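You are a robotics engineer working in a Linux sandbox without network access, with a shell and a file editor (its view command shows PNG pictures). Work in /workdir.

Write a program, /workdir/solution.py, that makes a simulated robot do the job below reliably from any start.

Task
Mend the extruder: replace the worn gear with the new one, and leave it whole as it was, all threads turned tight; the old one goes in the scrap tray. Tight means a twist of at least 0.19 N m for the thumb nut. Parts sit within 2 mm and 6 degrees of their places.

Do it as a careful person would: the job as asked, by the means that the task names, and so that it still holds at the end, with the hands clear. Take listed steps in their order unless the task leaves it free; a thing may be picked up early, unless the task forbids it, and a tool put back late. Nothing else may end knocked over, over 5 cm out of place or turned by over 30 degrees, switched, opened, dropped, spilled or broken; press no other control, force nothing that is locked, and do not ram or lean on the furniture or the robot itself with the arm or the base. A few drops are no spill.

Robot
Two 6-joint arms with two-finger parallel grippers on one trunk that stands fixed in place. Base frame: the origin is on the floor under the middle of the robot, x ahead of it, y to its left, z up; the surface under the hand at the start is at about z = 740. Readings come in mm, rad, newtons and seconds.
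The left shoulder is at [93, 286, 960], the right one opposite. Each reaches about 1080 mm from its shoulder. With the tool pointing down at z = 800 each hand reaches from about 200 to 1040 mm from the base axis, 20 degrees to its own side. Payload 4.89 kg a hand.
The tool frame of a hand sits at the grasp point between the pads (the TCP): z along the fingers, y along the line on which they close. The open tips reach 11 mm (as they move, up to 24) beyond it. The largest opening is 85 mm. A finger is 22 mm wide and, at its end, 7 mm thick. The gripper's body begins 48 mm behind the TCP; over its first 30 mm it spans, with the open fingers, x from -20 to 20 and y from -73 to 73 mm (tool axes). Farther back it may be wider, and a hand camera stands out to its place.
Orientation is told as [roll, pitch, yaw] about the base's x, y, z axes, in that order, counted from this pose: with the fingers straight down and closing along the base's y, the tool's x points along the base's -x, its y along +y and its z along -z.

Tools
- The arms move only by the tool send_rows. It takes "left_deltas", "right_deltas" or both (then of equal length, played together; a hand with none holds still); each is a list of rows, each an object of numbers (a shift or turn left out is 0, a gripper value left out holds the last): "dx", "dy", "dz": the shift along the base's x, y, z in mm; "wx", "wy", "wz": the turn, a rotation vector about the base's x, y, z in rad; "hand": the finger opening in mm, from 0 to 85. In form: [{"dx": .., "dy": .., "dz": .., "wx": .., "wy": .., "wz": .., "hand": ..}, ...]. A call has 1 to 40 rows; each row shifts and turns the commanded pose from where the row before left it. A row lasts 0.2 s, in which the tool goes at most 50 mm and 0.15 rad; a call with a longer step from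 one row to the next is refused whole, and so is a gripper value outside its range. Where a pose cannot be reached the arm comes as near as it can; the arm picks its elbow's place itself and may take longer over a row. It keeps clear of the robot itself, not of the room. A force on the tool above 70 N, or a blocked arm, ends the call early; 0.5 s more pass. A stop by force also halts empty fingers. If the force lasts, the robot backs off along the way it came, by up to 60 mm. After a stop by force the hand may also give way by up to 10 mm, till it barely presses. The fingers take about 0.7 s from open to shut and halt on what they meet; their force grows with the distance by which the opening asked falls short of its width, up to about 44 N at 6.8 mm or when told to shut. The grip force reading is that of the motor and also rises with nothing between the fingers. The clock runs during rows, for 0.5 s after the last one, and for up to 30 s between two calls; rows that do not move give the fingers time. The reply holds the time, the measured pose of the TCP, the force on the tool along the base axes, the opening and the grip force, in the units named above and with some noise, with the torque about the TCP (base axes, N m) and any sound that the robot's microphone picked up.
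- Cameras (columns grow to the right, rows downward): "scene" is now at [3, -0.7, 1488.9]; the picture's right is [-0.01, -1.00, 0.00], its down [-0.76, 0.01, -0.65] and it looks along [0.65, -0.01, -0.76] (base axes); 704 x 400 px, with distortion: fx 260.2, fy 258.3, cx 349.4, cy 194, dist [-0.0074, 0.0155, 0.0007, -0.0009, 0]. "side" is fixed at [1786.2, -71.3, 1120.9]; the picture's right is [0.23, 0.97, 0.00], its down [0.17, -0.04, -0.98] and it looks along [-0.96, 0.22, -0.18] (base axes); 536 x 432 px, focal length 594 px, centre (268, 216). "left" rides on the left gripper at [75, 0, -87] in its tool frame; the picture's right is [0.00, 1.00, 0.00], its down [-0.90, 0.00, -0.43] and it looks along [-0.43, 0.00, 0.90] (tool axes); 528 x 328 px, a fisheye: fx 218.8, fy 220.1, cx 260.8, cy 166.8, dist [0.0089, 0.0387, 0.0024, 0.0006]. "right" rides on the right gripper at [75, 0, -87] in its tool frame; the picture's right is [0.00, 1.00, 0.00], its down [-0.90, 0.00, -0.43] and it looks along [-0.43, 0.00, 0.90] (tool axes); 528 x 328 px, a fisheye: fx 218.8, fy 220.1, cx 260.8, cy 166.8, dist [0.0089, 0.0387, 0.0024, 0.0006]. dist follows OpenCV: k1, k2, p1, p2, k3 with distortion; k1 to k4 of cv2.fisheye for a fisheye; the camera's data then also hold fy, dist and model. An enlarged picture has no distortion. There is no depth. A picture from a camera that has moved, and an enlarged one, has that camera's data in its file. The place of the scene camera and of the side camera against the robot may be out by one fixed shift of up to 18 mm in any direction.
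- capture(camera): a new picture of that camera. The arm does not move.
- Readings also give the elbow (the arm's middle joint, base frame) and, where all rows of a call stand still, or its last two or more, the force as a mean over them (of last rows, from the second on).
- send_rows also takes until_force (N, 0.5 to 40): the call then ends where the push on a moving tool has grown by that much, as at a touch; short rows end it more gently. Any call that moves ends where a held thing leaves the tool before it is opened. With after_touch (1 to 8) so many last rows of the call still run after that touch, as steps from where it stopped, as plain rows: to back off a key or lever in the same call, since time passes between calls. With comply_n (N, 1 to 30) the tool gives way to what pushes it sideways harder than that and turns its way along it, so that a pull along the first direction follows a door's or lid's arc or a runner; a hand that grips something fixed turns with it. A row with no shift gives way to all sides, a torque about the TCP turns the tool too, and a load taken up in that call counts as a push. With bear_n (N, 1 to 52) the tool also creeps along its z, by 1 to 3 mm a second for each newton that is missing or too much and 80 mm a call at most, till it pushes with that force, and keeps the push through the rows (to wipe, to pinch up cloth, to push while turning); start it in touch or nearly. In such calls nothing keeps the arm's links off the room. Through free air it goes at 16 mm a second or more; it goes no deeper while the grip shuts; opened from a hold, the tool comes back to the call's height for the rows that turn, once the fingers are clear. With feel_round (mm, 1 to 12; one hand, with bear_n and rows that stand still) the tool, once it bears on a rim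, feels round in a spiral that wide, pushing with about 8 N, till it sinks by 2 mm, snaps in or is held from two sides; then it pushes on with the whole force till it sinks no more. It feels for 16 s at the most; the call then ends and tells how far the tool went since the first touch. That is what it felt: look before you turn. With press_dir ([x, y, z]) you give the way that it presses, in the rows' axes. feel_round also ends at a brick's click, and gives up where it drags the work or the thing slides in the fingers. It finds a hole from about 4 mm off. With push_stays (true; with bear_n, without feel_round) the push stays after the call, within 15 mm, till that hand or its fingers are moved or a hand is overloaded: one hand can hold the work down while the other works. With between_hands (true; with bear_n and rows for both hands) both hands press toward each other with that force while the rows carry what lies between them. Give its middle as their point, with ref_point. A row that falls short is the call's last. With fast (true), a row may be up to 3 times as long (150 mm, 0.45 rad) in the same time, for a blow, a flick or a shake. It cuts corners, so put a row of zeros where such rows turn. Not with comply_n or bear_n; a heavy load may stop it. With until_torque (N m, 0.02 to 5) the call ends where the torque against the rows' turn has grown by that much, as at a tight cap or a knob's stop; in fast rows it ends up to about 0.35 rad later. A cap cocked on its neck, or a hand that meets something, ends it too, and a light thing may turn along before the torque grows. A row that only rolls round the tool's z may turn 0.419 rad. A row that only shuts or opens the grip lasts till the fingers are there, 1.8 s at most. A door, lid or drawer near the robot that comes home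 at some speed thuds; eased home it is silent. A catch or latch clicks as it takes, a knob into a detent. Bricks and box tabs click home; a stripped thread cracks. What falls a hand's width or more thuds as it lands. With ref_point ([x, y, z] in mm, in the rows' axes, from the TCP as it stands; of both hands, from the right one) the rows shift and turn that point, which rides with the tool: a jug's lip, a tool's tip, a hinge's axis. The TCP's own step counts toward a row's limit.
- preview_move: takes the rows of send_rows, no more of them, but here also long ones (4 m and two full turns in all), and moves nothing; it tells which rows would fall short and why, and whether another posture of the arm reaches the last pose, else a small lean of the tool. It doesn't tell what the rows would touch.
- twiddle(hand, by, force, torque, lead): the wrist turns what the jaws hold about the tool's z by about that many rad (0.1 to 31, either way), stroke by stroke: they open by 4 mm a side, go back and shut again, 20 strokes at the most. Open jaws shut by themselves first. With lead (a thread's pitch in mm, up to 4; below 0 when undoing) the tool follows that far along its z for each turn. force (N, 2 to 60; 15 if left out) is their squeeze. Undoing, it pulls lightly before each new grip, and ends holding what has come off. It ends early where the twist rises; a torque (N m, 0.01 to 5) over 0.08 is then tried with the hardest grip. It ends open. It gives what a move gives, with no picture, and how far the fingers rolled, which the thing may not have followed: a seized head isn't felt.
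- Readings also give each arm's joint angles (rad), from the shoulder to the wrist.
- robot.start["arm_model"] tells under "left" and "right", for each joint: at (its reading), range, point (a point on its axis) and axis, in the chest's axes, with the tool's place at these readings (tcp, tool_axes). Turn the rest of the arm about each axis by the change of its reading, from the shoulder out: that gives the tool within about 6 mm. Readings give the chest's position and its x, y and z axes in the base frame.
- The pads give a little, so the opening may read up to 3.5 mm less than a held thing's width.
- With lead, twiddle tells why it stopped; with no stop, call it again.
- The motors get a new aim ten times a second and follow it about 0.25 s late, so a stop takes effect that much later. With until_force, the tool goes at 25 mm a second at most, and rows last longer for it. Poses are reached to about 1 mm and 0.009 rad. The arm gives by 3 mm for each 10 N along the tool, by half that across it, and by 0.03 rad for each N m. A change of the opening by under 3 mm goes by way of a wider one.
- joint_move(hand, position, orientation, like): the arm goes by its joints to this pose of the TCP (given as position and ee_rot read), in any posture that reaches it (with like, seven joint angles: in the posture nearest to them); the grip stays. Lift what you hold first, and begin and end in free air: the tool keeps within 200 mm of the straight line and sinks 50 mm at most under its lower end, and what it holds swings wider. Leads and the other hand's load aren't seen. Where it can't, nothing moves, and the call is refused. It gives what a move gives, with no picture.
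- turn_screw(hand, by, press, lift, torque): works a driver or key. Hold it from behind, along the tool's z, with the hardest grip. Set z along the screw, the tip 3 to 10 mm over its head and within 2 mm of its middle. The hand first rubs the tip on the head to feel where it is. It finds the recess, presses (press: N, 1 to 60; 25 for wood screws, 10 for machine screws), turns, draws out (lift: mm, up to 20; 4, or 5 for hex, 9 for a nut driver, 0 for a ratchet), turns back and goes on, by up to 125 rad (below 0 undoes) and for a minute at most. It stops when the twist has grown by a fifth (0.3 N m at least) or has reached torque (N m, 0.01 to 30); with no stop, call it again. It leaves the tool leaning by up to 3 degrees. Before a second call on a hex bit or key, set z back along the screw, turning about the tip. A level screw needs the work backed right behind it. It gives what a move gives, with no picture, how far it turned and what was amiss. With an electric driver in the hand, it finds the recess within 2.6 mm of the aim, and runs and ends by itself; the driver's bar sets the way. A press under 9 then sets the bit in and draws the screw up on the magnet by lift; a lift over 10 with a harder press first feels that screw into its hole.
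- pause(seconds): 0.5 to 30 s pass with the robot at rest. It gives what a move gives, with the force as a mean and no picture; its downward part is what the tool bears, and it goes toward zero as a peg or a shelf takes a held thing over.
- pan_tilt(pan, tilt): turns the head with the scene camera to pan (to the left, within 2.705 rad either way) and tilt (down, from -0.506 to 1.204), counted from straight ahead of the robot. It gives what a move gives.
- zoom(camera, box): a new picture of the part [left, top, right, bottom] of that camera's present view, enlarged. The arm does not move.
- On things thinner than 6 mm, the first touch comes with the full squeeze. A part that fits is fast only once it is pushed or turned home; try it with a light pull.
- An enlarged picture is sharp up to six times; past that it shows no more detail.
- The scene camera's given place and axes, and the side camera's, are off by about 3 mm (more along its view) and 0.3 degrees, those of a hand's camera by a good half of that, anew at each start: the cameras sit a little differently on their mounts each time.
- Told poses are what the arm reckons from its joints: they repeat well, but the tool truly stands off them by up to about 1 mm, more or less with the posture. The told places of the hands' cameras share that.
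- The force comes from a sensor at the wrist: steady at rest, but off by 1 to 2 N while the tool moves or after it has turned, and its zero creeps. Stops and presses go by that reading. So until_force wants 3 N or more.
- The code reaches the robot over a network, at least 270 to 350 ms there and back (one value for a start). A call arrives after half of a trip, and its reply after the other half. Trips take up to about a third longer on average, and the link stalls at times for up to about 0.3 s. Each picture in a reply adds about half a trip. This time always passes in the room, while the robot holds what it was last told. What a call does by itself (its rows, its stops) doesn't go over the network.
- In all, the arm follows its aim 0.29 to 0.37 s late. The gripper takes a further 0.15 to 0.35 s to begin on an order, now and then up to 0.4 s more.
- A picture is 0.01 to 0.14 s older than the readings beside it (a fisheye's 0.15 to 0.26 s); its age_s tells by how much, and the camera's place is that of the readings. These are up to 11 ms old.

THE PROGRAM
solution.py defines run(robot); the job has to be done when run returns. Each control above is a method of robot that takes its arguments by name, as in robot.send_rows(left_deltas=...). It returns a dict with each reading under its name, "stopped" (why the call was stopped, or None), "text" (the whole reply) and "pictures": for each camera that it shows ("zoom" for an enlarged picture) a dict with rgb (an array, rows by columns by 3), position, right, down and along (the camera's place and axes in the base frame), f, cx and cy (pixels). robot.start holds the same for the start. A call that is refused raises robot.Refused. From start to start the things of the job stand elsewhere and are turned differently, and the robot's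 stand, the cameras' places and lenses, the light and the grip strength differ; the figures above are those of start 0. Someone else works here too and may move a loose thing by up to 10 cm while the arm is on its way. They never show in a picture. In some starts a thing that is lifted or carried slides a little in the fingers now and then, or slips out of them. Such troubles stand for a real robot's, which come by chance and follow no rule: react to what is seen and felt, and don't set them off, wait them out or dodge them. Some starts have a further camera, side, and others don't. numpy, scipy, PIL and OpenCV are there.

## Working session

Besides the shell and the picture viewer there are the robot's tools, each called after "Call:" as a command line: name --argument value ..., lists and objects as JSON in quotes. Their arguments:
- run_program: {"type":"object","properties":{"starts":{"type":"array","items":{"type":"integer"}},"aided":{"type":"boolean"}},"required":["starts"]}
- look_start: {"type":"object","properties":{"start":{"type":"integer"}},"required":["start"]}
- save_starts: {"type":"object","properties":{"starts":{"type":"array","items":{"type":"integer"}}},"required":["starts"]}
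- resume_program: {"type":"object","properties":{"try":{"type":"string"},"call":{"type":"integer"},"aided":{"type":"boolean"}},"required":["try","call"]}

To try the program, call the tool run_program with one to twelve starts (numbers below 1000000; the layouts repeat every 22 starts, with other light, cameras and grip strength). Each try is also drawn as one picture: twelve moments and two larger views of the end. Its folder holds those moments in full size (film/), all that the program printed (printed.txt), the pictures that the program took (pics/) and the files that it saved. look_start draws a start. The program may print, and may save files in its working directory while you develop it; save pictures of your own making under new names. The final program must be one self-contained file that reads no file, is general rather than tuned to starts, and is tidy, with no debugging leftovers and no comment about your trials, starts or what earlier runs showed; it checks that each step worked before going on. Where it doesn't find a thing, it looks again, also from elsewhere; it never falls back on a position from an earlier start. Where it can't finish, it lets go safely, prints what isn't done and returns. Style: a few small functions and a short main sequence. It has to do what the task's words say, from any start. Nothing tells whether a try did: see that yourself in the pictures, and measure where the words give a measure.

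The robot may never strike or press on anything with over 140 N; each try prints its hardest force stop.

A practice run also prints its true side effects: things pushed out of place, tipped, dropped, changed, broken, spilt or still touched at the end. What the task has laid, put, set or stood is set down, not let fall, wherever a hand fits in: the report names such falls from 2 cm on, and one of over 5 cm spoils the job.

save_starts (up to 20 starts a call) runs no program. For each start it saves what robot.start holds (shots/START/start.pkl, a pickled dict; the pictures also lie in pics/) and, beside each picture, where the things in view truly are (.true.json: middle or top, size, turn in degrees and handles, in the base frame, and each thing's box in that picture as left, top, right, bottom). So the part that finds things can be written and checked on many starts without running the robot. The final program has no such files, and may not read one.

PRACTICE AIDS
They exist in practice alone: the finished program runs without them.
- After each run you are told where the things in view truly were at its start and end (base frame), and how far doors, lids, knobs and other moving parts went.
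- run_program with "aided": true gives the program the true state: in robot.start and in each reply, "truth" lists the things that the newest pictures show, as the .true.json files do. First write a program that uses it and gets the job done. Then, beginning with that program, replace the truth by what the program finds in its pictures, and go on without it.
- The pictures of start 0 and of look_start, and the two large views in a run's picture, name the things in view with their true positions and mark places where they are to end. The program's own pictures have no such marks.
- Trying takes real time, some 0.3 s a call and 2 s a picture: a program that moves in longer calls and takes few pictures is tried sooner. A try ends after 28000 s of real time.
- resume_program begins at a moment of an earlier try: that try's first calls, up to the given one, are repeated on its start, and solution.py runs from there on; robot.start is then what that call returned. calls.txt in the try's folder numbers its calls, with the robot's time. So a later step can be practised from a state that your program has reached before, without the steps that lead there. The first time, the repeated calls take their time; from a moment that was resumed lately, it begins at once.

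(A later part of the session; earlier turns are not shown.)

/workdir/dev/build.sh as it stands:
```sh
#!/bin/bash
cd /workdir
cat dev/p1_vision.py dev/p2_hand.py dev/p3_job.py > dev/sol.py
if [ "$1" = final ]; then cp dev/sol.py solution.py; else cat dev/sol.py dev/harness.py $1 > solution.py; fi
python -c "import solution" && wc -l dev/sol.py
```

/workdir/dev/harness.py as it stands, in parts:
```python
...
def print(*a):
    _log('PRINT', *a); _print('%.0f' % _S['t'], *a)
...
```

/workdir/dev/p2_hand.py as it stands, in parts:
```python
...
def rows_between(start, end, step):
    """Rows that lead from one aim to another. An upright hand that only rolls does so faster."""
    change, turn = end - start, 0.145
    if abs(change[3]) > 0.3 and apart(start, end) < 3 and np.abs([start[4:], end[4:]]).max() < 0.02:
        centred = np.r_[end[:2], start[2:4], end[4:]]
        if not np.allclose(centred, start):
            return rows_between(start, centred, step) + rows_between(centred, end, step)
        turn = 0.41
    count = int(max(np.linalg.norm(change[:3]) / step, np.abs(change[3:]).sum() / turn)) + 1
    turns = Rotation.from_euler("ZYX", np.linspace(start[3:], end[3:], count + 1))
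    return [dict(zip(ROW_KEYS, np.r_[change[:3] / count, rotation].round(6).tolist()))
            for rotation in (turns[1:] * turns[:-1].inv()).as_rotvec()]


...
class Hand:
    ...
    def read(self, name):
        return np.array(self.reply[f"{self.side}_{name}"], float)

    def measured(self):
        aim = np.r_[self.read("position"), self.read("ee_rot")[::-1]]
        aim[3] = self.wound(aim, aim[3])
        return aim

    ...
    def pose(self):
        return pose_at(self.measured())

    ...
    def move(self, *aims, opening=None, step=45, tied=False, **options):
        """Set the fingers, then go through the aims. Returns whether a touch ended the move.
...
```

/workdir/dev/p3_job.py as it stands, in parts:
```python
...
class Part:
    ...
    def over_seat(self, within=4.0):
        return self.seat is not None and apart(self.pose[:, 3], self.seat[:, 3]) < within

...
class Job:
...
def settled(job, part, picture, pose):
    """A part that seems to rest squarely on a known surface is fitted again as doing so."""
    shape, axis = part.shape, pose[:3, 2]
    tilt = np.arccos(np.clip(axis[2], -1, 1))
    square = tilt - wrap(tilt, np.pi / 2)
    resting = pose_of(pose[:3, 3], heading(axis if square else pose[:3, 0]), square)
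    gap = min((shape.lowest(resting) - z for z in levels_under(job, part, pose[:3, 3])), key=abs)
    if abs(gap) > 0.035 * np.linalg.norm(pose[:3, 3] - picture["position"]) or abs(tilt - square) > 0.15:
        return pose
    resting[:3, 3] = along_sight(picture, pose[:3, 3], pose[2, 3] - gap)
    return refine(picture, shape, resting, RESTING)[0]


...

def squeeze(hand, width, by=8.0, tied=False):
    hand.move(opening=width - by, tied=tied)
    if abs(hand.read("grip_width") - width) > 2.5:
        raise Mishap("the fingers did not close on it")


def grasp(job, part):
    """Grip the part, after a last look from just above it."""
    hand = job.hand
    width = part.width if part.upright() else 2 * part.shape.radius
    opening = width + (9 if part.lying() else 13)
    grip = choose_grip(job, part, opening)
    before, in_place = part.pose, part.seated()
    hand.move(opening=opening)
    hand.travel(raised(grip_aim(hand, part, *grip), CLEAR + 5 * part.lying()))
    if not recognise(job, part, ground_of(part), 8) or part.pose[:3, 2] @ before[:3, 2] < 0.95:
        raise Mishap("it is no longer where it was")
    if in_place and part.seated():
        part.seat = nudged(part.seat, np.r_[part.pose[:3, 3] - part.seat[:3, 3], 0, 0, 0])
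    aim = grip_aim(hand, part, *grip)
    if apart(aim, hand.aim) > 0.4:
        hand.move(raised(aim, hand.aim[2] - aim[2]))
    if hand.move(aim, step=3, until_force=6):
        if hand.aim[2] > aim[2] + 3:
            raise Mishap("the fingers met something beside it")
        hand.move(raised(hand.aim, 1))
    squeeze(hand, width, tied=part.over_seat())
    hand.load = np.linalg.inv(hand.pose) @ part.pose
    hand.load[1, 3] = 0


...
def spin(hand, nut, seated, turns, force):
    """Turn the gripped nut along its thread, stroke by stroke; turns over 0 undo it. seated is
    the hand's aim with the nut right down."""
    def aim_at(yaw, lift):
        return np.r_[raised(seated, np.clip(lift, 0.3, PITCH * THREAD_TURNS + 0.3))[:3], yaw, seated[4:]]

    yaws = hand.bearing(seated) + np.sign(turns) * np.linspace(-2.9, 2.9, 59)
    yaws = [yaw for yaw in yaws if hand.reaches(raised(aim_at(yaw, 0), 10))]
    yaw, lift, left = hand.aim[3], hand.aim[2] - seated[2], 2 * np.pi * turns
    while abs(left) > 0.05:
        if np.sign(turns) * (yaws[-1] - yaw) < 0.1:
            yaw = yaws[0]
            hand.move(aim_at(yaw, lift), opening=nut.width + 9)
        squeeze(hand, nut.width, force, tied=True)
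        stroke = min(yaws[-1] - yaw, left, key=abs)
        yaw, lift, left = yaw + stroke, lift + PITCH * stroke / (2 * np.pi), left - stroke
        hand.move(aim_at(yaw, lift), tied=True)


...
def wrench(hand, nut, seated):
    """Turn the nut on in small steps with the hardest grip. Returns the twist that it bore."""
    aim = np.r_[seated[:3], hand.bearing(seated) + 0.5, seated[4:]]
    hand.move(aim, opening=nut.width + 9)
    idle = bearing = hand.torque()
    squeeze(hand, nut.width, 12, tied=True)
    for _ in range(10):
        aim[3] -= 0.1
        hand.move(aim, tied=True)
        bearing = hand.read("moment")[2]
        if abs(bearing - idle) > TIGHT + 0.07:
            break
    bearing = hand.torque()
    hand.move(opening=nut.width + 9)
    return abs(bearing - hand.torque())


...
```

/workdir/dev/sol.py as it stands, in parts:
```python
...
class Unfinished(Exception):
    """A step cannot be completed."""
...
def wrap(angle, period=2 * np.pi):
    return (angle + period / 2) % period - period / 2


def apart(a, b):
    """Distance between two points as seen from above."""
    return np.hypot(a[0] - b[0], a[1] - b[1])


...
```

Call:
run_program --starts '[0,10,19]' --aided true

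```text
start 0: the program ran to its end; ended at 310 s after 154 calls; force stops 0; side effects: none; picture: runs/013_start0/film.png
truly, at the start (base frame, mm): new gear middle [501.0, 188.0, 749.0], turned -66.0 degrees; extruder cover middle [795.0, 145.0, 804.0], turned 135.0 degrees; thumb nut middle [826.0, 115.0, 817.0], turned 135.0 degrees; thumb nut middle [765.0, 175.0, 817.0], turned 135.0 degrees; worn gear middle [795.0, 145.0, 787.0], turned 135.0 degrees; scrap top [715.0, 43.0, 744.0], turned 33.0 degrees; leaflet middle [537.0, -56.0, 873.0], turned 137.0 degrees; spare part holder middle [548.0, 152.0, 750.0], turned 135.0 degrees
truly, at the end (base frame, mm): new gear middle [501.0, 188.0, 749.0], turned -66.0 degrees; extruder cover middle [795.0, 145.0, 804.0], turned 135.0 degrees; thumb nut middle [671.0, 212.0, 747.0], turned -54.0 degrees; thumb nut middle [667.0, 270.0, 747.0], turned -55.0 degrees; worn gear middle [795.0, 145.0, 787.0], turned 135.0 degrees; scrap top [715.0, 43.0, 744.0], turned 33.0 degrees; green cloth middle [452.0, -664.0, 903.0], its own corners [[688.0, -681.0, 905.0], [446.0, -438.0, 903.0], [227.0, -645.0, 905.0], [468.0, -888.0, 903.0]], 100% lying open; spare part holder middle [548.0, 152.0, 750.0], turned 135.0 degrees
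246 cover: row 2 steps farther than a row can; nothing moved
250 cover: row 2 steps farther than a row can; nothing moved
255 cover: row 2 steps farther than a row can; nothing moved
264 cover: the fingers met something beside it
273 cover: the fingers met something beside it
281 cover: the fingers met something beside it
290 cover: the fingers met something beside it
298 cover: the fingers met something beside it
302 cover: row 2 steps farther than a row can; nothing moved
305 Stopped, because it went wrong too often. Not done: take off the cover, scrap the worn gear, put on the new gear, put on the cover, put on the far thumb nut, put on the near thumb nut, scrap the worn gear.

start 10: the program ran to its end; ended at 444 s after 189 calls; force stops 0; side effects: none; picture: runs/013_start10/film.png
truly, at the start (base frame, mm): new gear middle [706.0, -32.0, 749.0], turned -77.0 degrees; extruder cover middle [831.0, -32.0, 804.0], turned 135.0 degrees; thumb nut middle [861.0, -62.0, 817.0], turned 135.0 degrees; thumb nut middle [800.0, -1.0, 817.0], turned 135.0 degrees; worn gear middle [831.0, -32.0, 787.0], turned 135.0 degrees; scrap top [805.0, -195.0, 744.0], turned 136.0 degrees; leaflet middle [600.0, -264.0, 873.0], turned 134.0 degrees; spare part holder middle [583.0, -25.0, 750.0], turned 135.0 degrees; scrap tray middle [805.0, -195.0, 751.0], turned 136.0 degrees
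truly, at the end (base frame, mm): new gear middle [706.0, -32.0, 749.0], turned -77.0 degrees; extruder cover middle [831.0, -32.0, 804.0], turned 136.0 degrees; thumb nut middle [673.0, 44.0, 747.0], turned -135.0 degrees; thumb nut middle [705.0, 93.0, 747.0], turned -57.0 degrees; worn gear middle [831.0, -32.0, 787.0], turned 135.0 degrees; scrap top [805.0, -195.0, 744.0], turned 136.0 degrees; leaflet middle [600.0, -264.0, 873.0], turned 134.0 degrees
368 cover: the fingers met something beside it
374 cover: row 2 steps farther than a row can; nothing moved
384 cover: the fingers met something beside it
393 cover: the fingers met something beside it
399 cover: row 2 steps farther than a row can; nothing moved
411 cover: the fingers met something beside it
422 cover: the fingers met something beside it
431 cover: the fingers met something beside it
435 cover: row 2 steps farther than a row can; nothing moved
438 Stopped, because it went wrong too often. Not done: take off the cover, scrap the worn gear, put on the new gear, put on the cover, put on the far thumb nut, put on the near thumb nut, scrap the worn gear.

start 19: the program ran to its end; ended at 288 s after 143 calls; force stops 0; side effects: none; picture: runs/013_start19/film.png
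truly, at the start (base frame, mm): new gear middle [626.0, 99.0, 750.0], turned 10.0 degrees; extruder cover middle [831.0, 110.0, 804.0], turned 135.0 degrees; thumb nut middle [861.0, 79.0, 817.0], turned 135.0 degrees; thumb nut middle [800.0, 140.0, 817.0], turned 135.0 degrees; worn gear middle [831.0, 110.0, 787.0], turned 135.0 degrees; scrap top [934.0, 8.0, 744.0], turned -129.0 degrees; leaflet middle [592.0, -114.0, 873.0], turned 136.0 degrees; spare part holder middle [634.0, 47.0, 750.0], turned 140.0 degrees
truly, at the end (base frame, mm): new gear middle [626.0, 99.0, 750.0], turned 10.0 degrees; extruder cover middle [831.0, 110.0, 804.0], turned 135.0 degrees; thumb nut middle [691.0, 174.0, 747.0], turned -59.0 degrees; thumb nut middle [705.0, 232.0, 747.0], turned -34.0 degrees; worn gear middle [831.0, 110.0, 787.0], turned 135.0 degrees; scrap top [934.0, 8.0, 744.0], turned -129.0 degrees; green cloth middle [487.0, -699.0, 903.0], its own corners [[723.0, -716.0, 905.0], [482.0, -473.0, 903.0], [262.0, -681.0, 905.0], [503.0, -924.0, 903.0]], 100% lying open; leaflet middle [592.0, -114.0, 873.0], turned 136.0 degrees
238 cover: row 2 steps farther than a row can; nothing moved
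243 cover: row 2 steps farther than a row can; nothing moved
247 cover: row 2 steps farther than a row can; nothing moved
252 cover: row 2 steps farther than a row can; nothing moved
257 cover: row 2 steps farther than a row can; nothing moved
261 cover: row 2 steps farther than a row can; nothing moved
266 cover: row 2 steps farther than a row can; nothing moved
270 cover: row 2 steps farther than a row can; nothing moved
280 cover: the fingers met something beside it
282 Stopped, because it went wrong too often. Not done: take off the cover, scrap the worn gear, put on the new gear, put on the cover, put on the far thumb nut, put on the near thumb nut, scrap the worn gear.
```

```bash
cd /workdir; head -112 runs/013_start0/log.txt | cut -c1-190; grep -n -A12 "see_to cover" runs/013_start0/log.txt | cut -c1-200
```

```text
    0.0 > find_extruder
    1.3   #1 pan_tilt pan=0.0 tilt=0.75
    1.3   #2 capture camera=scene
    1.3   P0
    1.3   #3 zoom camera=scene box=[362, 76, 478, 192]
    1.3   M0 CLOSED q 0.33 [1212.05 -365.4   804.5 ] tilt 0.0/173 yaw 165.4 TRUE thumb nut [826.0, 115.0, 817.0] yaw 135.0 tilt 0
    1.3   #4 zoom camera=scene box=[254, 128, 370, 244]
    1.3   M1 CLOSED q 0.90 [796.04 152.14 804.5 ] tilt 0.0/119 yaw 134.9 TRUE extruder cover [795.0, 145.0, 804.0] yaw 135.0 tilt 0
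    1.3   #5 zoom camera=scene box=[342, 121, 458, 237]
    1.3   M2 CLOSED q 0.35 [ 845.51 -208.89  804.5 ] tilt 0.0/-20 yaw 153.6 TRUE thumb nut [826.0, 115.0, 817.0] yaw 135.0 tilt 0
    1.3   #6 zoom camera=scene box=[267, 157, 383, 273]
    1.3   M3 CLOSED q 0.35 [632.41  67.98 804.5 ] tilt 0.0/-139 yaw 30.0 TRUE thumb nut [765.0, 175.0, 817.0] yaw 135.0 tilt 0
    9.3   #7 n15   [480.1, -419.9, 1100.3] [0.003, -0.002, 0.002] F [0.2, 0.4, -0.3] Mz -0.01 w 85.3 g 0.1  
    9.3 > measure_seats
   11.8   #8 n8   [795.5, 151.6, 907.6] [0.002, 0.003, -0.176] F [0.4, 0.5, 0.4] Mz 0.0 w 85.3 g 0.1  
   11.8   #9 zoom camera=left box=[142, 36, 376, 270]
   11.8   M4 CLOSED q 0.95 [792.51 146.76 804.5 ] tilt 0.0/-4 yaw 135.2 TRUE extruder cover [795.0, 145.0, 804.0] yaw 135.0 tilt 0
   11.8 > calibrate_camera
   16.4   #10 n15   [761.9, 177.3, 867.4] [0.002, -0.002, -2.258] F [6.1, -1.7, -2.2] Mz 0.03 w 85.3 g 0.1  
   16.4   #11 zoom camera=left box=[215, 136, 303, 224]
   16.4   M5 NUT q 0.77 [766.51 177.06 815.86] tilt 1.3/51 yaw -49.5 TRUE thumb nut [765.0, 175.0, 817.0] yaw 135.0 tilt 0
   20.2   #12 n12   [761.9, 177.2, 867.3] [0.004, 0.002, 1.953] F [-5.2, 1.5, 3.0] Mz -0.01 w 85.3 g 0.1  
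   20.2   #13 zoom camera=left box=[214, 136, 302, 224]
   20.2   M6 NUT q 0.84 [764.43 173.06 816.38] tilt 1.3/9 yaw -56.8 TRUE thumb nut [765.0, 175.0, 817.0] yaw 135.0 tilt 0
   23.1   #14 n7   [761.9, 177.2, 867.5] [0.0, -0.001, -0.155] F [0.3, 0.2, 0.4] Mz 0.0 w 85.3 g 0.1  
   23.1   #15 zoom camera=left box=[215, 136, 303, 224]
   23.1   M7 NUT q 0.85 [761.97 177.15 816.61] tilt 1.8/-138 yaw -59.5 TRUE thumb nut [765.0, 175.0, 817.0] yaw 135.0 tilt 0
   23.1   CAM [-2.49  0.93 -0.72]
   23.1 > measure_seats
   24.6   #16 n1   [791.7, 146.7, 875.9] [0.002, 0.0, -0.183] F [0.1, 0.2, 0.2] Mz 0.0 w 85.3 g 0.1  
   24.6   #17 zoom camera=left box=[168, 77, 350, 259]
   24.6   M8 CLOSED q 0.97 [794.15 145.48 804.5 ] tilt 0.0/-32 yaw -44.8 TRUE extruder cover [795.0, 145.0, 804.0] yaw 135.0 tilt 0
   24.6 > see_to near thumb nut take_off
   24.6 > locate near thumb nut
   26.4   #18 n1   [763.4, 175.5, 867.4] [-0.002, -0.003, -0.157] F [0.4, 0.3, 0.0] Mz 0.01 w 85.3 g 0.1  
   26.4 > recognise near thumb nut
   26.4   #19 zoom camera=left box=[188, 109, 330, 251]
   26.4   M9 NUT q 0.84 [764.5  176.21 816.85] tilt 3.1/-134 yaw -18.8 TRUE thumb nut [765.0, 175.0, 817.0] yaw 135.0 tilt 0
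   26.4 < recognise True
   26.4   POSE near thumb nut [764.16 175.99 817.  ] tilt 0.0/-149 yaw -148.7 seat [ 0.52  0.19 -0.  ] TRUE thumb nut [765.0, 175.0, 817.0] yaw 135.0 tilt 0
   26.4 > grasp near thumb nut
   26.4 > choose_grip near thumb nut
   26.4 < choose_grip [-0.08  0.    0.  ]
   29.1   #20 n1 h38.8  [763.3, 175.9, 867.4] [0.0, -0.001, -0.157] F [1.0, -0.3, 0.7] Mz -0.01 w 39.1 g 0.0  
   30.2   #21 n1   [764.3, 176.7, 856.8] [0.0, -0.002, -0.082] F [-0.4, 0.4, 0.8] Mz 0.01 w 39.1 g 0.0  
   30.2 > recognise near thumb nut
   30.2   #22 zoom camera=left box=[214, 144, 302, 232]
   30.2   M10 NUT q 0.85 [764.86 175.78 816.7 ] tilt 2.0/-131 yaw -9.1 TRUE thumb nut [765.0, 175.0, 817.0] yaw 135.0 tilt 0
   30.2 < recognise True
   30.2   POSE near thumb nut [764.53 175.65 817.  ] tilt 0.0/-141 yaw -149.8 seat [ 0.89 -0.15 -0.  ] TRUE thumb nut [765.0, 175.0, 817.0] yaw 135.0 tilt 0
   32.0   #23 n1   [764.5, 175.6, 855.9] [0.0, -0.002, -0.082] F [-0.2, 0.4, 0.3] Mz 0.01 w 39.1 g 0.1  
   34.4   #24 n7  until_force=6 [764.8, 175.5, 836.8] [0.0, -0.002, -0.082] F [-0.2, 0.2, 0.3] Mz 0.01 w 39.1 g 0.1  
   36.8   #25 n1 h17.8  [764.8, 175.2, 837.0] [-0.002, 0.007, -0.084] F [0.2, -4.0, 0.2] Mz 0.0 w 25.8 g 42.7  
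   36.8   LOAD near thumb nut [ -0.16   0.   -20.  ] tilt 0.4/-164 yaw -145.0
   36.8 > unscrew near thumb nut
   36.8 > spin near thumb nut
   37.9   #26 n1 h17.8  [764.8, 175.2, 837.0] [-0.002, 0.007, -0.084] F [0.3, -4.0, 0.0] Mz 0.0 w 25.8 g 43.1  
   40.2   #27 n7   [766.0, 174.8, 837.6] [0.002, 0.007, 2.736] F [-3.8, -1.5, 4.0] Mz -0.06 w 25.8 g 42.8  
   45.3   #28 n16 h34.8  [764.6, 176.0, 837.3] [-0.002, 0.001, -3.056] F [7.0, -1.7, -3.1] Mz 0.01 w 34.7 g 0.0  
   47.5   #29 n1 h17.8  [764.7, 174.8, 837.6] [0.0, 0.001, -3.056] F [8.4, -4.4, -2.7] Mz 0.03 w 25.8 g 43.3  
   51.6   #30 n16   [764.9, 175.3, 838.4] [0.0, 0.002, 2.745] F [-7.3, 0.6, 0.9] Mz -0.06 w 25.8 g 43.3  
   56.2   #31 n16 h34.8  [765.0, 175.4, 838.7] [-0.001, 0.0, -3.051] F [6.7, -1.9, -2.3] Mz 0.0 w 34.3 g 0.1  
   58.6   #32 n1 h17.8  [765.1, 175.1, 838.8] [0.0, 0.0, -3.051] F [7.7, -4.7, -3.1] Mz 0.01 w 25.5 g 42.7  
   62.8   #33 n16   [765.1, 175.3, 839.9] [0.002, 0.003, 2.745] F [-4.4, 0.6, 4.8] Mz -0.06 w 25.5 g 43.0  
   67.1   #34 n16 h34.8  [764.9, 175.5, 838.6] [-0.003, 0.0, -3.051] F [7.7, -0.8, -2.9] Mz 0.01 w 34.7 g 0.1  
   69.3   #35 n1 h17.8  [764.7, 174.9, 838.9] [0.0, 0.002, -3.049] F [7.7, -4.8, -3.0] Mz 0.02 w 25.5 g 42.4  
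   73.5   #36 n16   [764.8, 175.2, 839.8] [0.002, 0.003, 2.744] F [-6.5, 0.6, 2.8] Mz -0.05 w 25.5 g 42.4  
   78.0   #37 n16 h34.8  [764.2, 175.5, 840.6] [-0.002, 0.005, -3.051] F [7.1, -2.0, -2.9] Mz 0.0 w 34.3 g 0.1  
   80.2   #38 n1 h17.8  [764.3, 175.1, 840.7] [0.002, 0.005, -3.051] F [7.5, -5.7, -2.5] Mz -0.02 w 25.5 g 42.8  
   84.3   #39 n16   [764.7, 175.3, 841.8] [0.002, -0.002, 2.749] F [-7.1, 0.4, 6.5] Mz -0.04 w 25.5 g 42.6  
   88.8   #40 n16 h34.8  [764.5, 175.4, 840.3] [0.003, 0.0, -3.051] F [6.7, -2.4, -3.2] Mz 0.0 w 35.4 g 0.0  
   91.0   #41 n1 h17.8  [764.5, 175.0, 840.5] [0.007, 0.0, -3.051] F [6.9, -4.2, -3.4] Mz 0.0 w 25.8 g 42.8  
   95.3   #42 n16   [764.8, 175.4, 841.8] [0.004, -0.003, 2.75] F [-6.4, 0.8, 1.2] Mz -0.05 w 25.8 g 42.8  
   99.6   #43 n16 h34.8  [764.7, 175.4, 842.3] [-0.003, -0.003, -3.049] F [7.4, -0.8, -2.4] Mz 0.01 w 34.7 g 0.1  
  102.0   #44 n1 h17.8  [764.8, 175.1, 842.6] [0.0, -0.002, -3.047] F [7.5, -4.7, -2.6] Mz 0.02 w 25.8 g 43.0  
  106.2   #45 n16   [764.6, 175.4, 843.2] [0.0, 0.003, 2.752] F [-7.2, 0.4, 6.4] Mz -0.04 w 25.8 g 42.4  
  110.7   #46 n16 h34.8  [764.4, 175.9, 841.8] [0.002, 0.0, -3.051] F [6.7, -1.4, -3.1] Mz 0.0 w 35.4 g 0.1  
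  113.1   #47 n1 h17.8  [764.6, 175.1, 841.9] [0.005, 0.0, -3.049] F [6.4, -4.5, -2.7] Mz 0.01 w 25.5 g 42.9  
  115.3   #48 n6   [765.1, 174.7, 842.1] [0.005, -0.007, -1.1] F [6.2, -3.7, -1.3] Mz 0.0 w 25.5 g 43.1  
  117.2   #49 n5  until_force=5 [765.3, 175.3, 846.1] [0.003, -0.005, -1.098] F [2.1, -3.2, -1.1] Mz 0.0 w 25.5 g 42.8  
  117.2 > park near thumb nut
  117.2 > clear_spot
  117.2   P1
  117.2 < clear_spot [668.15 269.48 740.  ]
  120.4   #50 n11   [726.3, 255.1, 887.8] [-0.002, 0.002, -0.051] F [-2.8, 0.4, 1.4] Mz -0.01 w 25.5 g 42.8  
  120.4   #51 capture camera=left
  120.4 > clear_spot
  120.4   P2
  120.4 < clear_spot [668.15 269.48 740.  ]
  120.4 > set_down near thumb nut
  123.0   #52 n6   [668.1, 269.7, 780.8] [-0.002, 0.007, 0.004] F [-3.8, 1.1, 1.3] Mz 0.01 w 25.5 g 43.0  
  125.7   #53 n13  until_force=4 [668.4, 269.8, 766.3] [-0.002, 0.009, 0.004] F [0.4, 0.4, 0.3] Mz 0.01 w 25.5 g 42.3 STOP stopped in row 10 (left hand): the force on the tool changed by as 
  125.7 > release near thumb nut
  127.3   #54 n1 h37.5  [668.4, 269.8, 766.3] [-0.002, 0.009, 0.004] F [0.1, 0.7, 0.1] Mz 0.01 w 37.7 g 0.0  
  128.8   #55 n3   [668.0, 269.7, 786.4] [-0.002, 0.009, 0.004] F [-0.5, 0.6, -0.3] Mz -0.01 w 37.7 g 0.0  
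  128.8 > locate near thumb nut
  130.2   #56 n2   [668.1, 269.7, 867.8] [-0.002, 0.007, 0.004] F [0.3, -0.4, -0.1] Mz -0.01 w 37.7 g 0.1  
  130.2 > recognise near thumb nut
  130.2   #57 zoom camera=left box=[209, 96, 309, 196]
  130.2   M11 NUT q 0.79 [666.46 270.54 747.05] tilt 1.8/-82 yaw -16.4 TRUE thumb nut [667.0, 270.0, 747.0] yaw -55.0 tilt 0
  130.2 < recognise True
  130.2   POSE near thumb nut [666.5  270.37 747.  ] tilt 0.0/-72 yaw -88.2 seat [-98.04  94.72 -70.  ] TRUE thumb nut [667.0, 270.0, 747.0] yaw -55.0 tilt 0
  130.2 > see_to far thumb nut take_off
  130.2 > locate far thumb nut
  132.8   #58 n5   [824.4, 114.1, 867.8] [0.0, -0.001, -0.22] F [0.7, 0.1, -1.8] Mz -0.01 w 37.7 g 0.0  
  132.8 > recognise far thumb nut
  132.8   #59 zoom camera=left box=[189, 109, 331, 251]
  132.8   M12 NUT q 0.80 [826.01 115.12 816.58] tilt 1.9/-142 yaw -7.1 TRUE thumb nut [826.0, 115.0, 817.0] yaw 135.0 tilt 0
  132.8 < recognise True
  132.8   POSE far thumb nut [825.59 115.03 817.  ] tilt 0.0/-165 yaw -149.9 seat [ 0.95 -0.14  0.  ] TRUE thumb nut [826.0, 115.0, 817.0] yaw 135.0 tilt 0
  132.8 > grasp far thumb nut
  132.8 > choose_grip far thumb nut
173:  239.1 > see_to cover take_off
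174-  239.1 > locate cover
175-  242.4   #98 n4   [793.9, 145.2, 869.4] [0.004, -0.002, -0.181] F [0.1, -0.1, 0.0] Mz -0.01 w 37.7 g 0.1  
176-  242.4 > recognise cover
177-  242.4   #99 zoom camera=left box=[131, 43, 387, 299]
178-  242.4   M15 COVER q 0.77 [794.33 145.24 805.1 ] tilt 1.0/23 yaw 135.0 TRUE extruder cover [795.0, 145.0, 804.0] yaw 135.0 tilt 0
179-  242.4 < recognise True
180-  242.4   POSE cover [794.59 145.23 804.5 ] tilt 0.0/13 yaw 22.4 seat [ 0.45 -0.25 -0.  ] TRUE extruder cover [795.0, 145.0, 804.0] yaw 135.0 tilt 0
181-  242.4 > grasp cover
182-  242.4 > choose_grip cover
183-  242.4 < choose_grip [-0.78  0.    0.  ]
184-  245.8   #100 n1 h51.0  [793.8, 145.3, 868.5] [0.004, -0.002, -0.19] F [0.5, -0.8, -0.4] Mz 0.0 w 50.7 g 0.1  
185-  245.8 PRINT cover: row 2 steps farther than a row can; nothing moved
```

```bash
cd /workdir; python - <<'E'
s=open('dev/p3_job.py').read()
s=s.replace("    square = tilt - wrap(tilt, np.pi / 2)\n","    square = round(tilt / (np.pi / 2)) * np.pi / 2\n")
s=s.replace('''def squeeze(hand, width, by=8.0, tied=False):
    hand.move(opening=width - by, tied=tied)
''','''def squeeze(hand, width, by, *aims, tied=True):
    """Ask the fingers for that much less than the width, and go on to the aims."""
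    hand.move(*aims, opening=width - by, tied=tied)
''')
s=s.replace("squeeze(hand, width, tied=part.over_seat())","squeeze(hand, width, 8, tied=part.over_seat())")
s=s.replace('''        squeeze(hand, nut.width, force, tied=True)
''','')
s=s.replace('''        hand.move(aim_at(yaw, lift), tied=True)
''','''        squeeze(hand, nut.width, force, aim_at(yaw, lift))
''')
s=s.replace("squeeze(hand, nut.width, 12, tied=True)","squeeze(hand, nut.width, 12)")
open('dev/p3_job.py','w').write(s)
s=open('dev/p2_hand.py').read()
s=s.replace("    if abs(change[3]) > 0.3 and apart(start, end) < 3 and np.abs([start[4:], end[4:]]).max() < 0.02:","    upright = np.abs([start[4:], end[4:]]).max() < 0.02\n    if upright and abs(change[3]) > 0.3 and apart(start, end) < 3 and abs(change[2] / change[3]) < 0.4:")
open('dev/p2_hand.py','w').write(s)
E
dev/build.sh; grep -A40 "unscrew far" runs/013_start10/log.txt | cut -c1-130 | sed -n '1,14p'; grep -B3 -A16 "park far" runs/013_start10/log.txt | cut -c1-150
```

```text
1096 dev/sol.py
  143.3 > unscrew far thumb nut
  143.3 > spin far thumb nut
  144.6   #63 n1 h17.8  [860.9, -62.3, 838.3] [0.003, -0.242, -0.442] F [0.5, -3.1, 0.2] Mz 0.01 w 26.0 g 30.7  
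  147.2   #64 n8   [860.9, -62.5, 838.5] [0.002, -0.239, 0.601] F [3.4, -4.0, -0.9] Mz -0.09 w 26.0 g 30.4  
  153.0   #65 n17 h34.8  [861.2, -60.7, 838.2] [-0.005, -0.239, -1.696] F [0.3, -1.2, 1.7] Mz 0.0 w 34.5 g 0.1  
  154.6   #66 n1 h17.8  [861.6, -60.7, 838.6] [-0.003, -0.239, -1.696] F [0.8, -1.1, 1.1] Mz -0.03 w 26.0 g 30.9  
  158.8   #67 n16   [859.8, -63.2, 838.8] [0.0, -0.236, 0.604] F [-0.4, -3.1, -1.0] Mz -0.08 w 26.0 g 30.2  
  164.2   #68 n17 h34.8  [861.0, -60.9, 838.4] [0.005, -0.239, -1.7] F [-0.1, -0.7, 2.1] Mz -0.01 w 34.5 g 0.1  
  166.1   #69 n1 h17.8  [861.3, -60.8, 838.5] [0.005, -0.241, -1.7] F [-0.2, -0.8, 2.0] Mz 0.0 w 26.0 g 30.7  
  170.3   #70 n16   [859.9, -63.2, 838.8] [-0.005, -0.241, 0.606] F [-1.2, -2.7, -1.4] Mz -0.08 w 26.0 g 30.5  
  175.1   #71 n17 h34.8  [860.9, -60.8, 838.0] [-0.004, -0.239, -1.7] F [0.8, -1.3, 1.6] Mz -0.03 w 34.5 g 0.1  
  176.9   #72 n1 h17.8  [861.4, -60.7, 838.5] [-0.004, -0.239, -1.7] F [1.0, -2.5, 1.9] Mz -0.04 w 25.6 g 30.5  
  181.1   #73 n16   [859.8, -63.3, 839.2] [0.0, -0.238, 0.598] F [-1.9, -3.6, -2.1] Mz -0.09 w 25.6 g 30.3  
  186.5   #74 n17 h34.8  [860.9, -61.0, 840.4] [0.003, -0.239, -1.696] F [0.2, -1.3, 2.1] Mz -0.03 w 34.5 g 0.0  
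  336.1   #114 n1 h17.8  [860.7, -61.1, 845.0] [0.005, -0.241, -1.702] F [0.4, -1.3, 1.2] Mz -0.03 w 26.0 g 30.3  
  339.7   #115 n13   [860.2, -62.3, 845.2] [-0.007, -0.241, 0.052] F [-3.5, -1.5, -0.2] Mz -0.03 w 26.0 g 29.8  
  341.7   #116 n5  until_force=5 [860.4, -61.8, 847.9] [-0.007, -0.241, 0.052] F [-2.0, -2.8, -1.1] Mz -0.01 w 26.0 g 29.9  
  341.7 > park far thumb nut
  341.7 > clear_spot
  341.7   P3
  341.7 < clear_spot [705.13  93.02 740.  ]
  344.5   #117 n8   [758.1, 66.2, 888.1] [-0.005, -0.002, -0.299] F [0.6, -0.8, 0.1] Mz -0.01 w 26.0 g 30.5  
  344.5   #118 capture camera=left
  344.5 > clear_spot
  344.5   P4
  344.5 < clear_spot [671.13  45.02 740.  ]
  344.5 > set_down far thumb nut
  347.4   #119 n7   [672.1, 44.3, 782.5] [0.005, -0.239, -0.351] F [0.5, -0.8, 0.7] Mz 0.05 w 26.0 g 29.8  
  350.3   #120 n14  until_force=4 [672.2, 44.4, 769.1] [0.005, -0.239, -0.351] F [-0.1, 0.0, 1.0] Mz 0.0 w 26.0 g 29.8 STOP stopped in row 10 (left ha
  350.3 > release far thumb nut
  352.1   #121 n1 h38.0  [672.2, 44.5, 769.1] [-0.003, -0.243, -0.349] F [0.1, -0.1, -0.2] Mz 0.0 w 38.4 g 0.0  
  353.7   #122 n3   [671.7, 44.7, 789.1] [-0.003, -0.243, -0.349] F [-0.7, 0.3, -0.3] Mz -0.03 w 38.4 g 0.1  
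  353.7 > locate far thumb nut
  355.2   #123 n2   [671.1, 44.5, 868.0] [-0.003, -0.243, -0.349] F [-0.2, 0.0, -0.1] Mz -0.04 w 38.4 g 0.1  
```

Call:
run_program --starts '[0,10,19,3]' --aided true

```text
start 0: the program ran to its end; ended at 939 s after 462 calls; force stops 0; side effects: none; picture: runs/014_start0/film.png
truly, at the start (base frame, mm): new gear middle [501.0, 188.0, 749.0], turned -66.0 degrees; extruder cover middle [795.0, 145.0, 804.0], turned 135.0 degrees; thumb nut middle [826.0, 115.0, 817.0], turned 135.0 degrees; thumb nut middle [765.0, 175.0, 817.0], turned 135.0 degrees; worn gear middle [795.0, 145.0, 787.0], turned 135.0 degrees; scrap top [715.0, 43.0, 744.0], turned 33.0 degrees; leaflet middle [537.0, -56.0, 873.0], turned 137.0 degrees; spare part holder middle [548.0, 152.0, 750.0], turned 135.0 degrees
truly, at the end (base frame, mm): new gear middle [795.0, 145.0, 787.0], turned 30.0 degrees; extruder cover middle [796.0, 145.0, 804.0], turned 135.0 degrees; thumb nut middle [826.0, 115.0, 817.0], turned -143.0 degrees; thumb nut middle [765.0, 175.0, 817.0], turned -129.0 degrees; worn gear middle [714.0, 48.0, 753.0], turned 70.0 degrees; scrap top [715.0, 43.0, 744.0], turned 33.0 degrees; green cloth middle [452.0, -664.0, 903.0], its own corners [[688.0, -681.0, 905.0], [446.0, -438.0, 903.0], [227.0, -645.0, 905.0], [468.0, -888.0, 903.0]], 100% lying open; spare part holder middle [548.0, 152.0, 750.0], turned 135.0 degrees
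466 far thumb nut: it does not turn tight
536 far thumb nut: it does not turn tight
608 far thumb nut: it does not turn tight
674 far thumb nut: it does not turn tight
879 near thumb nut: it does not turn tight
932 The extruder is mended.

start 10: the program ran to its end; ended at 996 s after 408 calls; force stops 0; side effects: none; picture: runs/014_start10/film.png
truly, at the start (base frame, mm): new gear middle [706.0, -32.0, 749.0], turned -77.0 degrees; extruder cover middle [831.0, -32.0, 804.0], turned 135.0 degrees; thumb nut middle [861.0, -62.0, 817.0], turned 135.0 degrees; thumb nut middle [800.0, -1.0, 817.0], turned 135.0 degrees; worn gear middle [831.0, -32.0, 787.0], turned 135.0 degrees; scrap top [805.0, -195.0, 744.0], turned 136.0 degrees; leaflet middle [600.0, -264.0, 873.0], turned 134.0 degrees; spare part holder middle [583.0, -25.0, 750.0], turned 135.0 degrees; scrap tray middle [805.0, -195.0, 751.0], turned 136.0 degrees
truly, at the end (base frame, mm): new gear middle [831.0, -32.0, 787.0], turned -22.0 degrees; extruder cover middle [831.0, -32.0, 804.0], turned 135.0 degrees; thumb nut middle [861.0, -62.0, 817.0], turned 122.0 degrees; thumb nut middle [706.0, 93.0, 747.0], turned -55.0 degrees; worn gear middle [807.0, -194.0, 753.0], turned 58.0 degrees; scrap top [805.0, -195.0, 744.0], turned 136.0 degrees; leaflet middle [600.0, -264.0, 873.0], turned 134.0 degrees
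454 far thumb nut: it is out of reach
482 far thumb nut: it is out of reach
516 far thumb nut: it is out of reach
543 far thumb nut: it is out of reach
570 far thumb nut: it is out of reach
603 far thumb nut: it is out of reach
899 far thumb nut: it does not turn tight
915 far thumb nut: it is out of reach
984 far thumb nut: it does not turn tight
989 Stopped, because it went wrong too often. Not done: put on the far thumb nut, put on the near thumb nut, scrap the worn gear.

start 19: the program ran to its end; ended at 1115 s after 586 calls; force stops 0; side effects: none; picture: runs/014_start19/film.png
truly, at the start (base frame, mm): new gear middle [626.0, 99.0, 750.0], turned 10.0 degrees; extruder cover middle [831.0, 110.0, 804.0], turned 135.0 degrees; thumb nut middle [861.0, 79.0, 817.0], turned 135.0 degrees; thumb nut middle [800.0, 140.0, 817.0], turned 135.0 degrees; worn gear middle [831.0, 110.0, 787.0], turned 135.0 degrees; scrap top [934.0, 8.0, 744.0], turned -129.0 degrees; leaflet middle [592.0, -114.0, 873.0], turned 136.0 degrees; spare part holder middle [634.0, 47.0, 750.0], turned 140.0 degrees
truly, at the end (base frame, mm): extruder cover middle [831.0, 109.0, 804.0], turned 135.0 degrees; thumb nut middle [861.0, 79.0, 817.0], turned -30.0 degrees; thumb nut middle [706.0, 232.0, 747.0], turned -47.0 degrees; worn gear middle [935.0, 10.0, 753.0], turned 81.0 degrees; scrap top [934.0, 8.0, 744.0], turned -129.0 degrees; green cloth middle [487.0, -699.0, 903.0], its own corners [[723.0, -716.0, 905.0], [482.0, -473.0, 903.0], [262.0, -681.0, 905.0], [503.0, -924.0, 903.0]], 100% lying open; leaflet middle [592.0, -114.0, 873.0], turned 136.0 degrees
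533 far thumb nut: it does not turn tight
601 far thumb nut: it does not turn tight
669 far thumb nut: it does not turn tight
740 far thumb nut: it does not turn tight
814 far thumb nut: it does not turn tight
887 far thumb nut: it does not turn tight
962 far thumb nut: it does not turn tight
1024 far thumb nut: it does not turn tight
1103 far thumb nut: it does not turn tight
1108 Stopped, because it went wrong too often. Not done: put on the far thumb nut, put on the near thumb nut, scrap the worn gear.

start 3: the program ran to its end; ended at 241 s after 95 calls; force stops 0; side effects: ex cover is still touched; picture: runs/014_start3/film.png
truly, at the start (base frame, mm): new gear middle [649.0, -59.0, 758.0], turned -12.0 degrees; extruder cover middle [704.0, -53.0, 804.0], turned -135.0 degrees; thumb nut middle [734.0, -22.0, 817.0], turned -135.0 degrees; thumb nut middle [673.0, -83.0, 817.0], turned -135.0 degrees; worn gear middle [704.0, -53.0, 787.0], turned -135.0 degrees; scrap top [839.0, 45.0, 744.0], turned 151.0 degrees; spare part holder middle [697.0, -300.0, 750.0], turned -135.0 degrees; leaflet middle [915.0, -282.0, 873.0], turned -133.0 degrees; scrap tray middle [839.0, 45.0, 751.0], turned 151.0 degrees
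truly, at the end (base frame, mm): new gear middle [649.0, -59.0, 758.0], turned -12.0 degrees; extruder cover middle [479.0, 420.0, 1081.0], turned -180.0 degrees; thumb nut middle [571.0, -238.0, 747.0], turned 12.0 degrees; thumb nut middle [583.0, -179.0, 747.0], turned 14.0 degrees; worn gear middle [704.0, -53.0, 787.0], turned -135.0 degrees; scrap top [839.0, 45.0, 744.0], turned 151.0 degrees; spare part holder middle [697.0, -300.0, 750.0], turned -135.0 degrees
229 cover: no clear spot shows on the bench
232 cover: no clear spot shows on the bench
234 Stopped, because no clear spot shows on the bench. Not done: take off the cover, scrap the worn gear, put on the new gear, put on the cover, put on the far thumb nut, put on the near thumb nut, scrap the worn gear.
```

```bash
cd /workdir; for s in 0 10 19; do grep "< wrench" runs/014_start$s/log.txt | awk '{printf "%.2f ", $4}'; echo; grep -m1 -A1 "h17.8" runs/014_start$s/log.txt | head -1 | cut -c1-130;  done; cat > dev/wr.py <<'E'
import sys,re
L=open(sys.argv[1]+'/log.txt').read().split('\n'); n=0
for i,l in enumerate(L):
    if '> wrench' in l:
        out=[]
        for m in L[i+1:]:
            if '#' not in m: break
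            out.append(('h' if ' h' in m else 'p' if 'seconds' in m else '')+re.search(r'Mz (\S+)',m)[1].replace('0.','.'))
        print(l[:8],' '.join(out)); n+=1
    if 'POSE' in l and 'nut' in l and n: print('   ',l[l.find('TRUE'):])
    if n>int(sys.argv[2]): break
E
for s in 0 10 19; do python dev/wr.py runs/014_start$s 8; done
```

```text
0.17 0.21 0.15 0.09 0.15 0.13 0.15 0.13 0.16 0.16 0.11 0.19 0.12 0.15 0.08 0.13 0.23 0.16 0.06 0.22 0.16 0.13 0.25 
   36.0   #25 n1 h17.8  [764.1, 175.1, 836.8] [0.005, 0.001, -0.087] F [1.2, -3.1, -0.6] Mz 0.01 w 25.8 g 42.6  
0.15 0.17 0.11 0.12 0.10 0.12 0.11 0.12 
   34.4   #22 n1 h17.8  [799.9, -1.2, 837.0] [-0.005, 0.002, -0.436] F [-2.0, -2.8, 0.1] Mz 0.0 w 26.0 g 31.1  
0.07 0.11 0.18 0.12 0.22 0.20 0.16 0.10 0.13 0.17 0.19 0.14 0.15 0.18 0.13 0.14 0.19 0.15 0.17 0.17 0.19 0.11 0.14 0.11 0.15 0.09 0.09 0.11 0.20 0.10 0.08 0.12 0.17 0.13 0.17 0.15 
   35.8   #22 n1 h17.8  [800.9, 139.7, 837.0] [0.007, -0.005, -0.264] F [2.5, 4.6, -0.2] Mz -0.03 w 25.6 g 28.4  
  425.2  h-.01 p.0 h.01 .27 p.15 h-.01 p-.02
  436.2  h-.01 p.0 h-.02 .38 p.2 h-.01 p-.01
  446.0  h.0 p-.01 h-.04 .33 p.14 h-.02 p-.01
  455.8  h-.01 p-.01 h.02 .35 p.07 h.0 p-.02
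    TRUE thumb nut [826.0, 115.0, 817.0] yaw -135.0 tilt 0
    TRUE thumb nut [826.0, 115.0, 817.0] yaw -135.0 tilt 0
  492.4  h-.01 p.0 h.0 .33 p.14 h.0 p-.01
  504.8  h.01 p.01 h-.04 .32 p.13 h.0 p.0
  515.1  h.01 p-.01 h.0 .3 p.15 h.0 p.0
  525.3  h-.01 p.0 h-.02 .28 p.13 h.0 p.0
    TRUE thumb nut [826.0, 115.0, 817.0] yaw -137.0 tilt 0
    TRUE thumb nut [826.0, 115.0, 817.0] yaw -137.0 tilt 0
  561.4  h-.01 p-.02 h-.05 .23 .38 p.15 h.0 p-.01
  852.4  h.01 p.0 h.04 .24 .29 p.16 h.02 p.01
  867.7  h.01 p.02 h.01 .36 p.19 h.01 p.02
  878.3  h.0 p.01 h.06 .35 p.11 h.02 p.0
  888.5  h.02 p.01 h-.01 .31 p.13 h.02 p.01
    TRUE thumb nut [861.0, -62.0, 817.0] yaw 124.0 tilt 0
    TRUE thumb nut [861.0, -62.0, 817.0] yaw 124.0 tilt 0
    TRUE thumb nut [861.0, -62.0, 817.0] yaw 124.0 tilt 0
    TRUE thumb nut [861.0, -62.0, 817.0] yaw 124.0 tilt 0
  940.3  h-.04 p-.02 h-.05 .27 p.07 h-.05 p-.03
  951.3  h-.04 p-.03 h-.05 .25 p.07 h-.05 p-.05
  962.1  h-.04 p-.05 h-.02 .23 p.07 h-.04 p-.04
  972.5  h-.05 p-.03 h.0 .25 p.11 h-.02 p-.01
  464.0  h-.07 p-.07 h-.01 .15 .23 p.04 h-.02 p-.03
  497.3  h-.05 p-.06 h-.01 .15 .19 .26 p.09 h-.02 p-.02
  511.7  h-.05 p-.06 h-.09 .27 p.14 h-.04 p-.04
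  523.1  h-.07 p-.06 h-.1 .28 p.07 h-.05 p-.05
    TRUE thumb nut [861.0, 79.0, 817.0] yaw -19.0 tilt 0
    TRUE thumb nut [861.0, 79.0, 817.0] yaw -19.0 tilt 0
  558.0  h-.07 p-.07 h-.04 .31 p.18 h-.04 p-.04
  570.2  h-.06 p-.06 h-.05 .31 p.15 h-.04 p-.05
  580.6  h-.06 p-.06 h-.06 .27 p.11 h-.05 p-.05
  590.7  h-.06 p-.06 h-.01 .28 p.05 h-.06 p-.05
    TRUE thumb nut [861.0, 79.0, 817.0] yaw -21.0 tilt 0
    TRUE thumb nut [861.0, 79.0, 817.0] yaw -21.0 tilt 0
  626.2  h-.02 p-.04 h-.03 .28 p.09 h-.04 p-.04
```

```bash
cd /workdir; cat > dev/x_torque.py <<'E'

def unscrew(hand, nut):
    def y(): return [t['yaw'] for t in hand.reply['truth'] if t['name']=='thumb nut' and apart(t['centre'],nut.pose[:,3])<10][0]
    def st(): return '%d/%d:%.2f'%(np.degrees(hand.measured()[3]-y0),y(),hand.read('moment')[2])
    aim=hand.aim.copy(); y0=aim[3]
    def steps(n,d,still=0,tag=''):
        out=[]
        for _ in range(n):
            aim[3]+=d; hand.move(aim,tied=True); s=st()
            for k in range(still):
                hand.reply=hand.robot.send_rows(left_deltas=[{},{},{}]); s+=',%d:%.2f'%(y(),hand.read('moment')[2])
            out.append(s)
        print(tag,' '.join(out))
    print('grip',hand.read('grasp_force'),st())
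    steps(9,.1,tag='undo')
    steps(13,-.1,1,'do')
    steps(13,.1,tag='undo')
    hand.move(opening=35); hand.move(opening=22.5,tied=True); print('light',hand.read('grasp_force'),st())
    steps(1,-2.,1,'light fast')
    hand.move(opening=35); aim[3]+=2; hand.move(aim); print(st()); hand.move(opening=14,tied=True); print(st())
    steps(8,-.1,0,'do')
    hand.move(opening=35); print(st())
    raise Unfinished('x')
E
dev/build.sh dev/x_torque.py
```

```text
1096 dev/sol.py
```

Call:
run_program --starts '[0,19]' --aided true

```text
start 0: the program ran to its end; ended at 125 s after 89 calls; force stops 0; side effects: none; picture: runs/015_start0/film.png
truly, at the start (base frame, mm): new gear middle [501.0, 188.0, 749.0], turned -66.0 degrees; extruder cover middle [795.0, 145.0, 804.0], turned 135.0 degrees; thumb nut middle [826.0, 115.0, 817.0], turned 135.0 degrees; thumb nut middle [765.0, 175.0, 817.0], turned 135.0 degrees; worn gear middle [795.0, 145.0, 787.0], turned 135.0 degrees; scrap top [715.0, 43.0, 744.0], turned 33.0 degrees; leaflet middle [537.0, -56.0, 873.0], turned 137.0 degrees; spare part holder middle [548.0, 152.0, 750.0], turned 135.0 degrees
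truly, at the end (base frame, mm): new gear middle [501.0, 188.0, 749.0], turned -66.0 degrees; extruder cover middle [795.0, 145.0, 804.0], turned 135.0 degrees; thumb nut middle [826.0, 115.0, 817.0], turned 135.0 degrees; thumb nut middle [765.0, 175.0, 817.0], turned 107.0 degrees; worn gear middle [795.0, 145.0, 787.0], turned 135.0 degrees; scrap top [715.0, 43.0, 744.0], turned 33.0 degrees; green cloth middle [452.0, -664.0, 903.0], its own corners [[688.0, -681.0, 905.0], [446.0, -438.0, 903.0], [227.0, -645.0, 905.0], [468.0, -888.0, 903.0]], 100% lying open; spare part holder middle [548.0, 152.0, 750.0], turned 135.0 degrees
35 grip 43.3 0/135:-0.01
45 undo 5/141:-0.07 11/146:-0.04 17/152:-0.04 23/158:-0.02 28/164:-0.03 34/170:-0.02 39/175:-0.03 45/-179:-0.03 51/-173:-0.02
80 do 45/-179:0.02,-179:-0.02 40/176:0.02,176:-0.02 34/170:0.01,170:0.00 28/165:0.02,165:-0.02 23/159:0.02,159:0.00 17/153:0.02,153:-0.01 11/147:-0.01,147:0.00 5/142:0.05,142:-0.02 0/136:0.08,136:0.02 -5/131:0.12,131:0.01 -10/128:0.15,128:-0.05 -16/124:0.18,124:0.01 -22/120:0.23,120:0.07
95 undo -17/125:-0.17 -11/131:-0.07 -5/137:-0.06 0/143:-0.06 5/148:-0.05 11/154:-0.04 16/160:-0.03 22/166:-0.04 28/171:-0.04 34/177:-0.03 40/-177:-0.03 45/-172:-0.03 51/-166:-0.04
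98 light 12.7 51/-166:-0.01
103 light fast -62/125:0.06,125:0.04
107 51/125:-0.02
108 51/125:0.00
118 do 46/120:0.23 40/114:0.30 35/111:0.37 29/108:0.39 23/107:0.30 17/107:0.17 11/107:0.16 6/107:0.35
120 5/107:-0.02
120 Stopped, because x. Not done: take off the near thumb nut, take off the far thumb nut, take off the cover, scrap the worn gear, put on the new gear, put on the cover, put on the far thumb nut, put on the near thumb nut, scrap the worn gear.

start 19: the program ran to its end; ended at 126 s after 88 calls; force stops 0; side effects: none; picture: runs/015_start19/film.png
truly, at the start (base frame, mm): new gear middle [626.0, 99.0, 750.0], turned 10.0 degrees; extruder cover middle [831.0, 110.0, 804.0], turned 135.0 degrees; thumb nut middle [861.0, 79.0, 817.0], turned 135.0 degrees; thumb nut middle [800.0, 140.0, 817.0], turned 135.0 degrees; worn gear middle [831.0, 110.0, 787.0], turned 135.0 degrees; scrap top [934.0, 8.0, 744.0], turned -129.0 degrees; leaflet middle [592.0, -114.0, 873.0], turned 136.0 degrees; spare part holder middle [634.0, 47.0, 750.0], turned 140.0 degrees
truly, at the end (base frame, mm): new gear middle [626.0, 99.0, 750.0], turned 10.0 degrees; extruder cover middle [831.0, 110.0, 804.0], turned 135.0 degrees; thumb nut middle [861.0, 79.0, 817.0], turned 135.0 degrees; thumb nut middle [800.0, 140.0, 817.0], turned 110.0 degrees; worn gear middle [831.0, 110.0, 787.0], turned 135.0 degrees; scrap top [934.0, 8.0, 744.0], turned -129.0 degrees; green cloth middle [487.0, -699.0, 903.0], its own corners [[723.0, -716.0, 905.0], [482.0, -473.0, 903.0], [262.0, -681.0, 905.0], [503.0, -924.0, 903.0]], 100% lying open; leaflet middle [592.0, -114.0, 873.0], turned 136.0 degrees
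34 grip 32.1 0/135:-0.05
45 undo 5/140:-0.08 11/146:-0.08 17/152:-0.07 22/158:-0.07 28/163:-0.09 34/169:-0.09 39/174:-0.11 45/-180:-0.13 51/-174:-0.13
80 do 45/-180:-0.07,-180:-0.07 40/174:-0.06,174:-0.06 34/169:-0.04,169:-0.05 28/163:-0.02,163:-0.07 23/157:-0.03,157:-0.04 17/152:-0.01,152:-0.03 11/146:-0.01,146:-0.01 6/140:0.05,140:0.00 0/135:0.09,134:0.04 -5/129:0.13,129:0.06 -11/123:0.21,123:0.08 -16/118:0.28,118:0.11 -22/115:0.23,115:0.11
96 undo -17/115:-0.19 -11/119:-0.21 -6/125:-0.12 0/131:-0.12 5/137:-0.10 11/142:-0.09 17/148:-0.10 22/154:-0.09 28/160:-0.08 34/166:-0.11 40/171:-0.13 45/177:-0.13 51/-177:-0.14
99 light 9.7 51/-177:-0.11
104 light fast -62/125:0.14,125:0.10
108 51/125:-0.09
110 51/125:-0.06
119 do 46/122:0.13 40/121:0.00 34/121:0.12 29/118:0.21 23/114:0.25 17/111:0.28 12/110:0.24 6/110:0.16
120 5/110:-0.01
120 Stopped, because x. Not done: take off the near thumb nut, take off the far thumb nut, take off the cover, scrap the worn gear, put on the new gear, put on the cover, put on the far thumb nut, put on the near thumb nut, scrap the worn gear.
```

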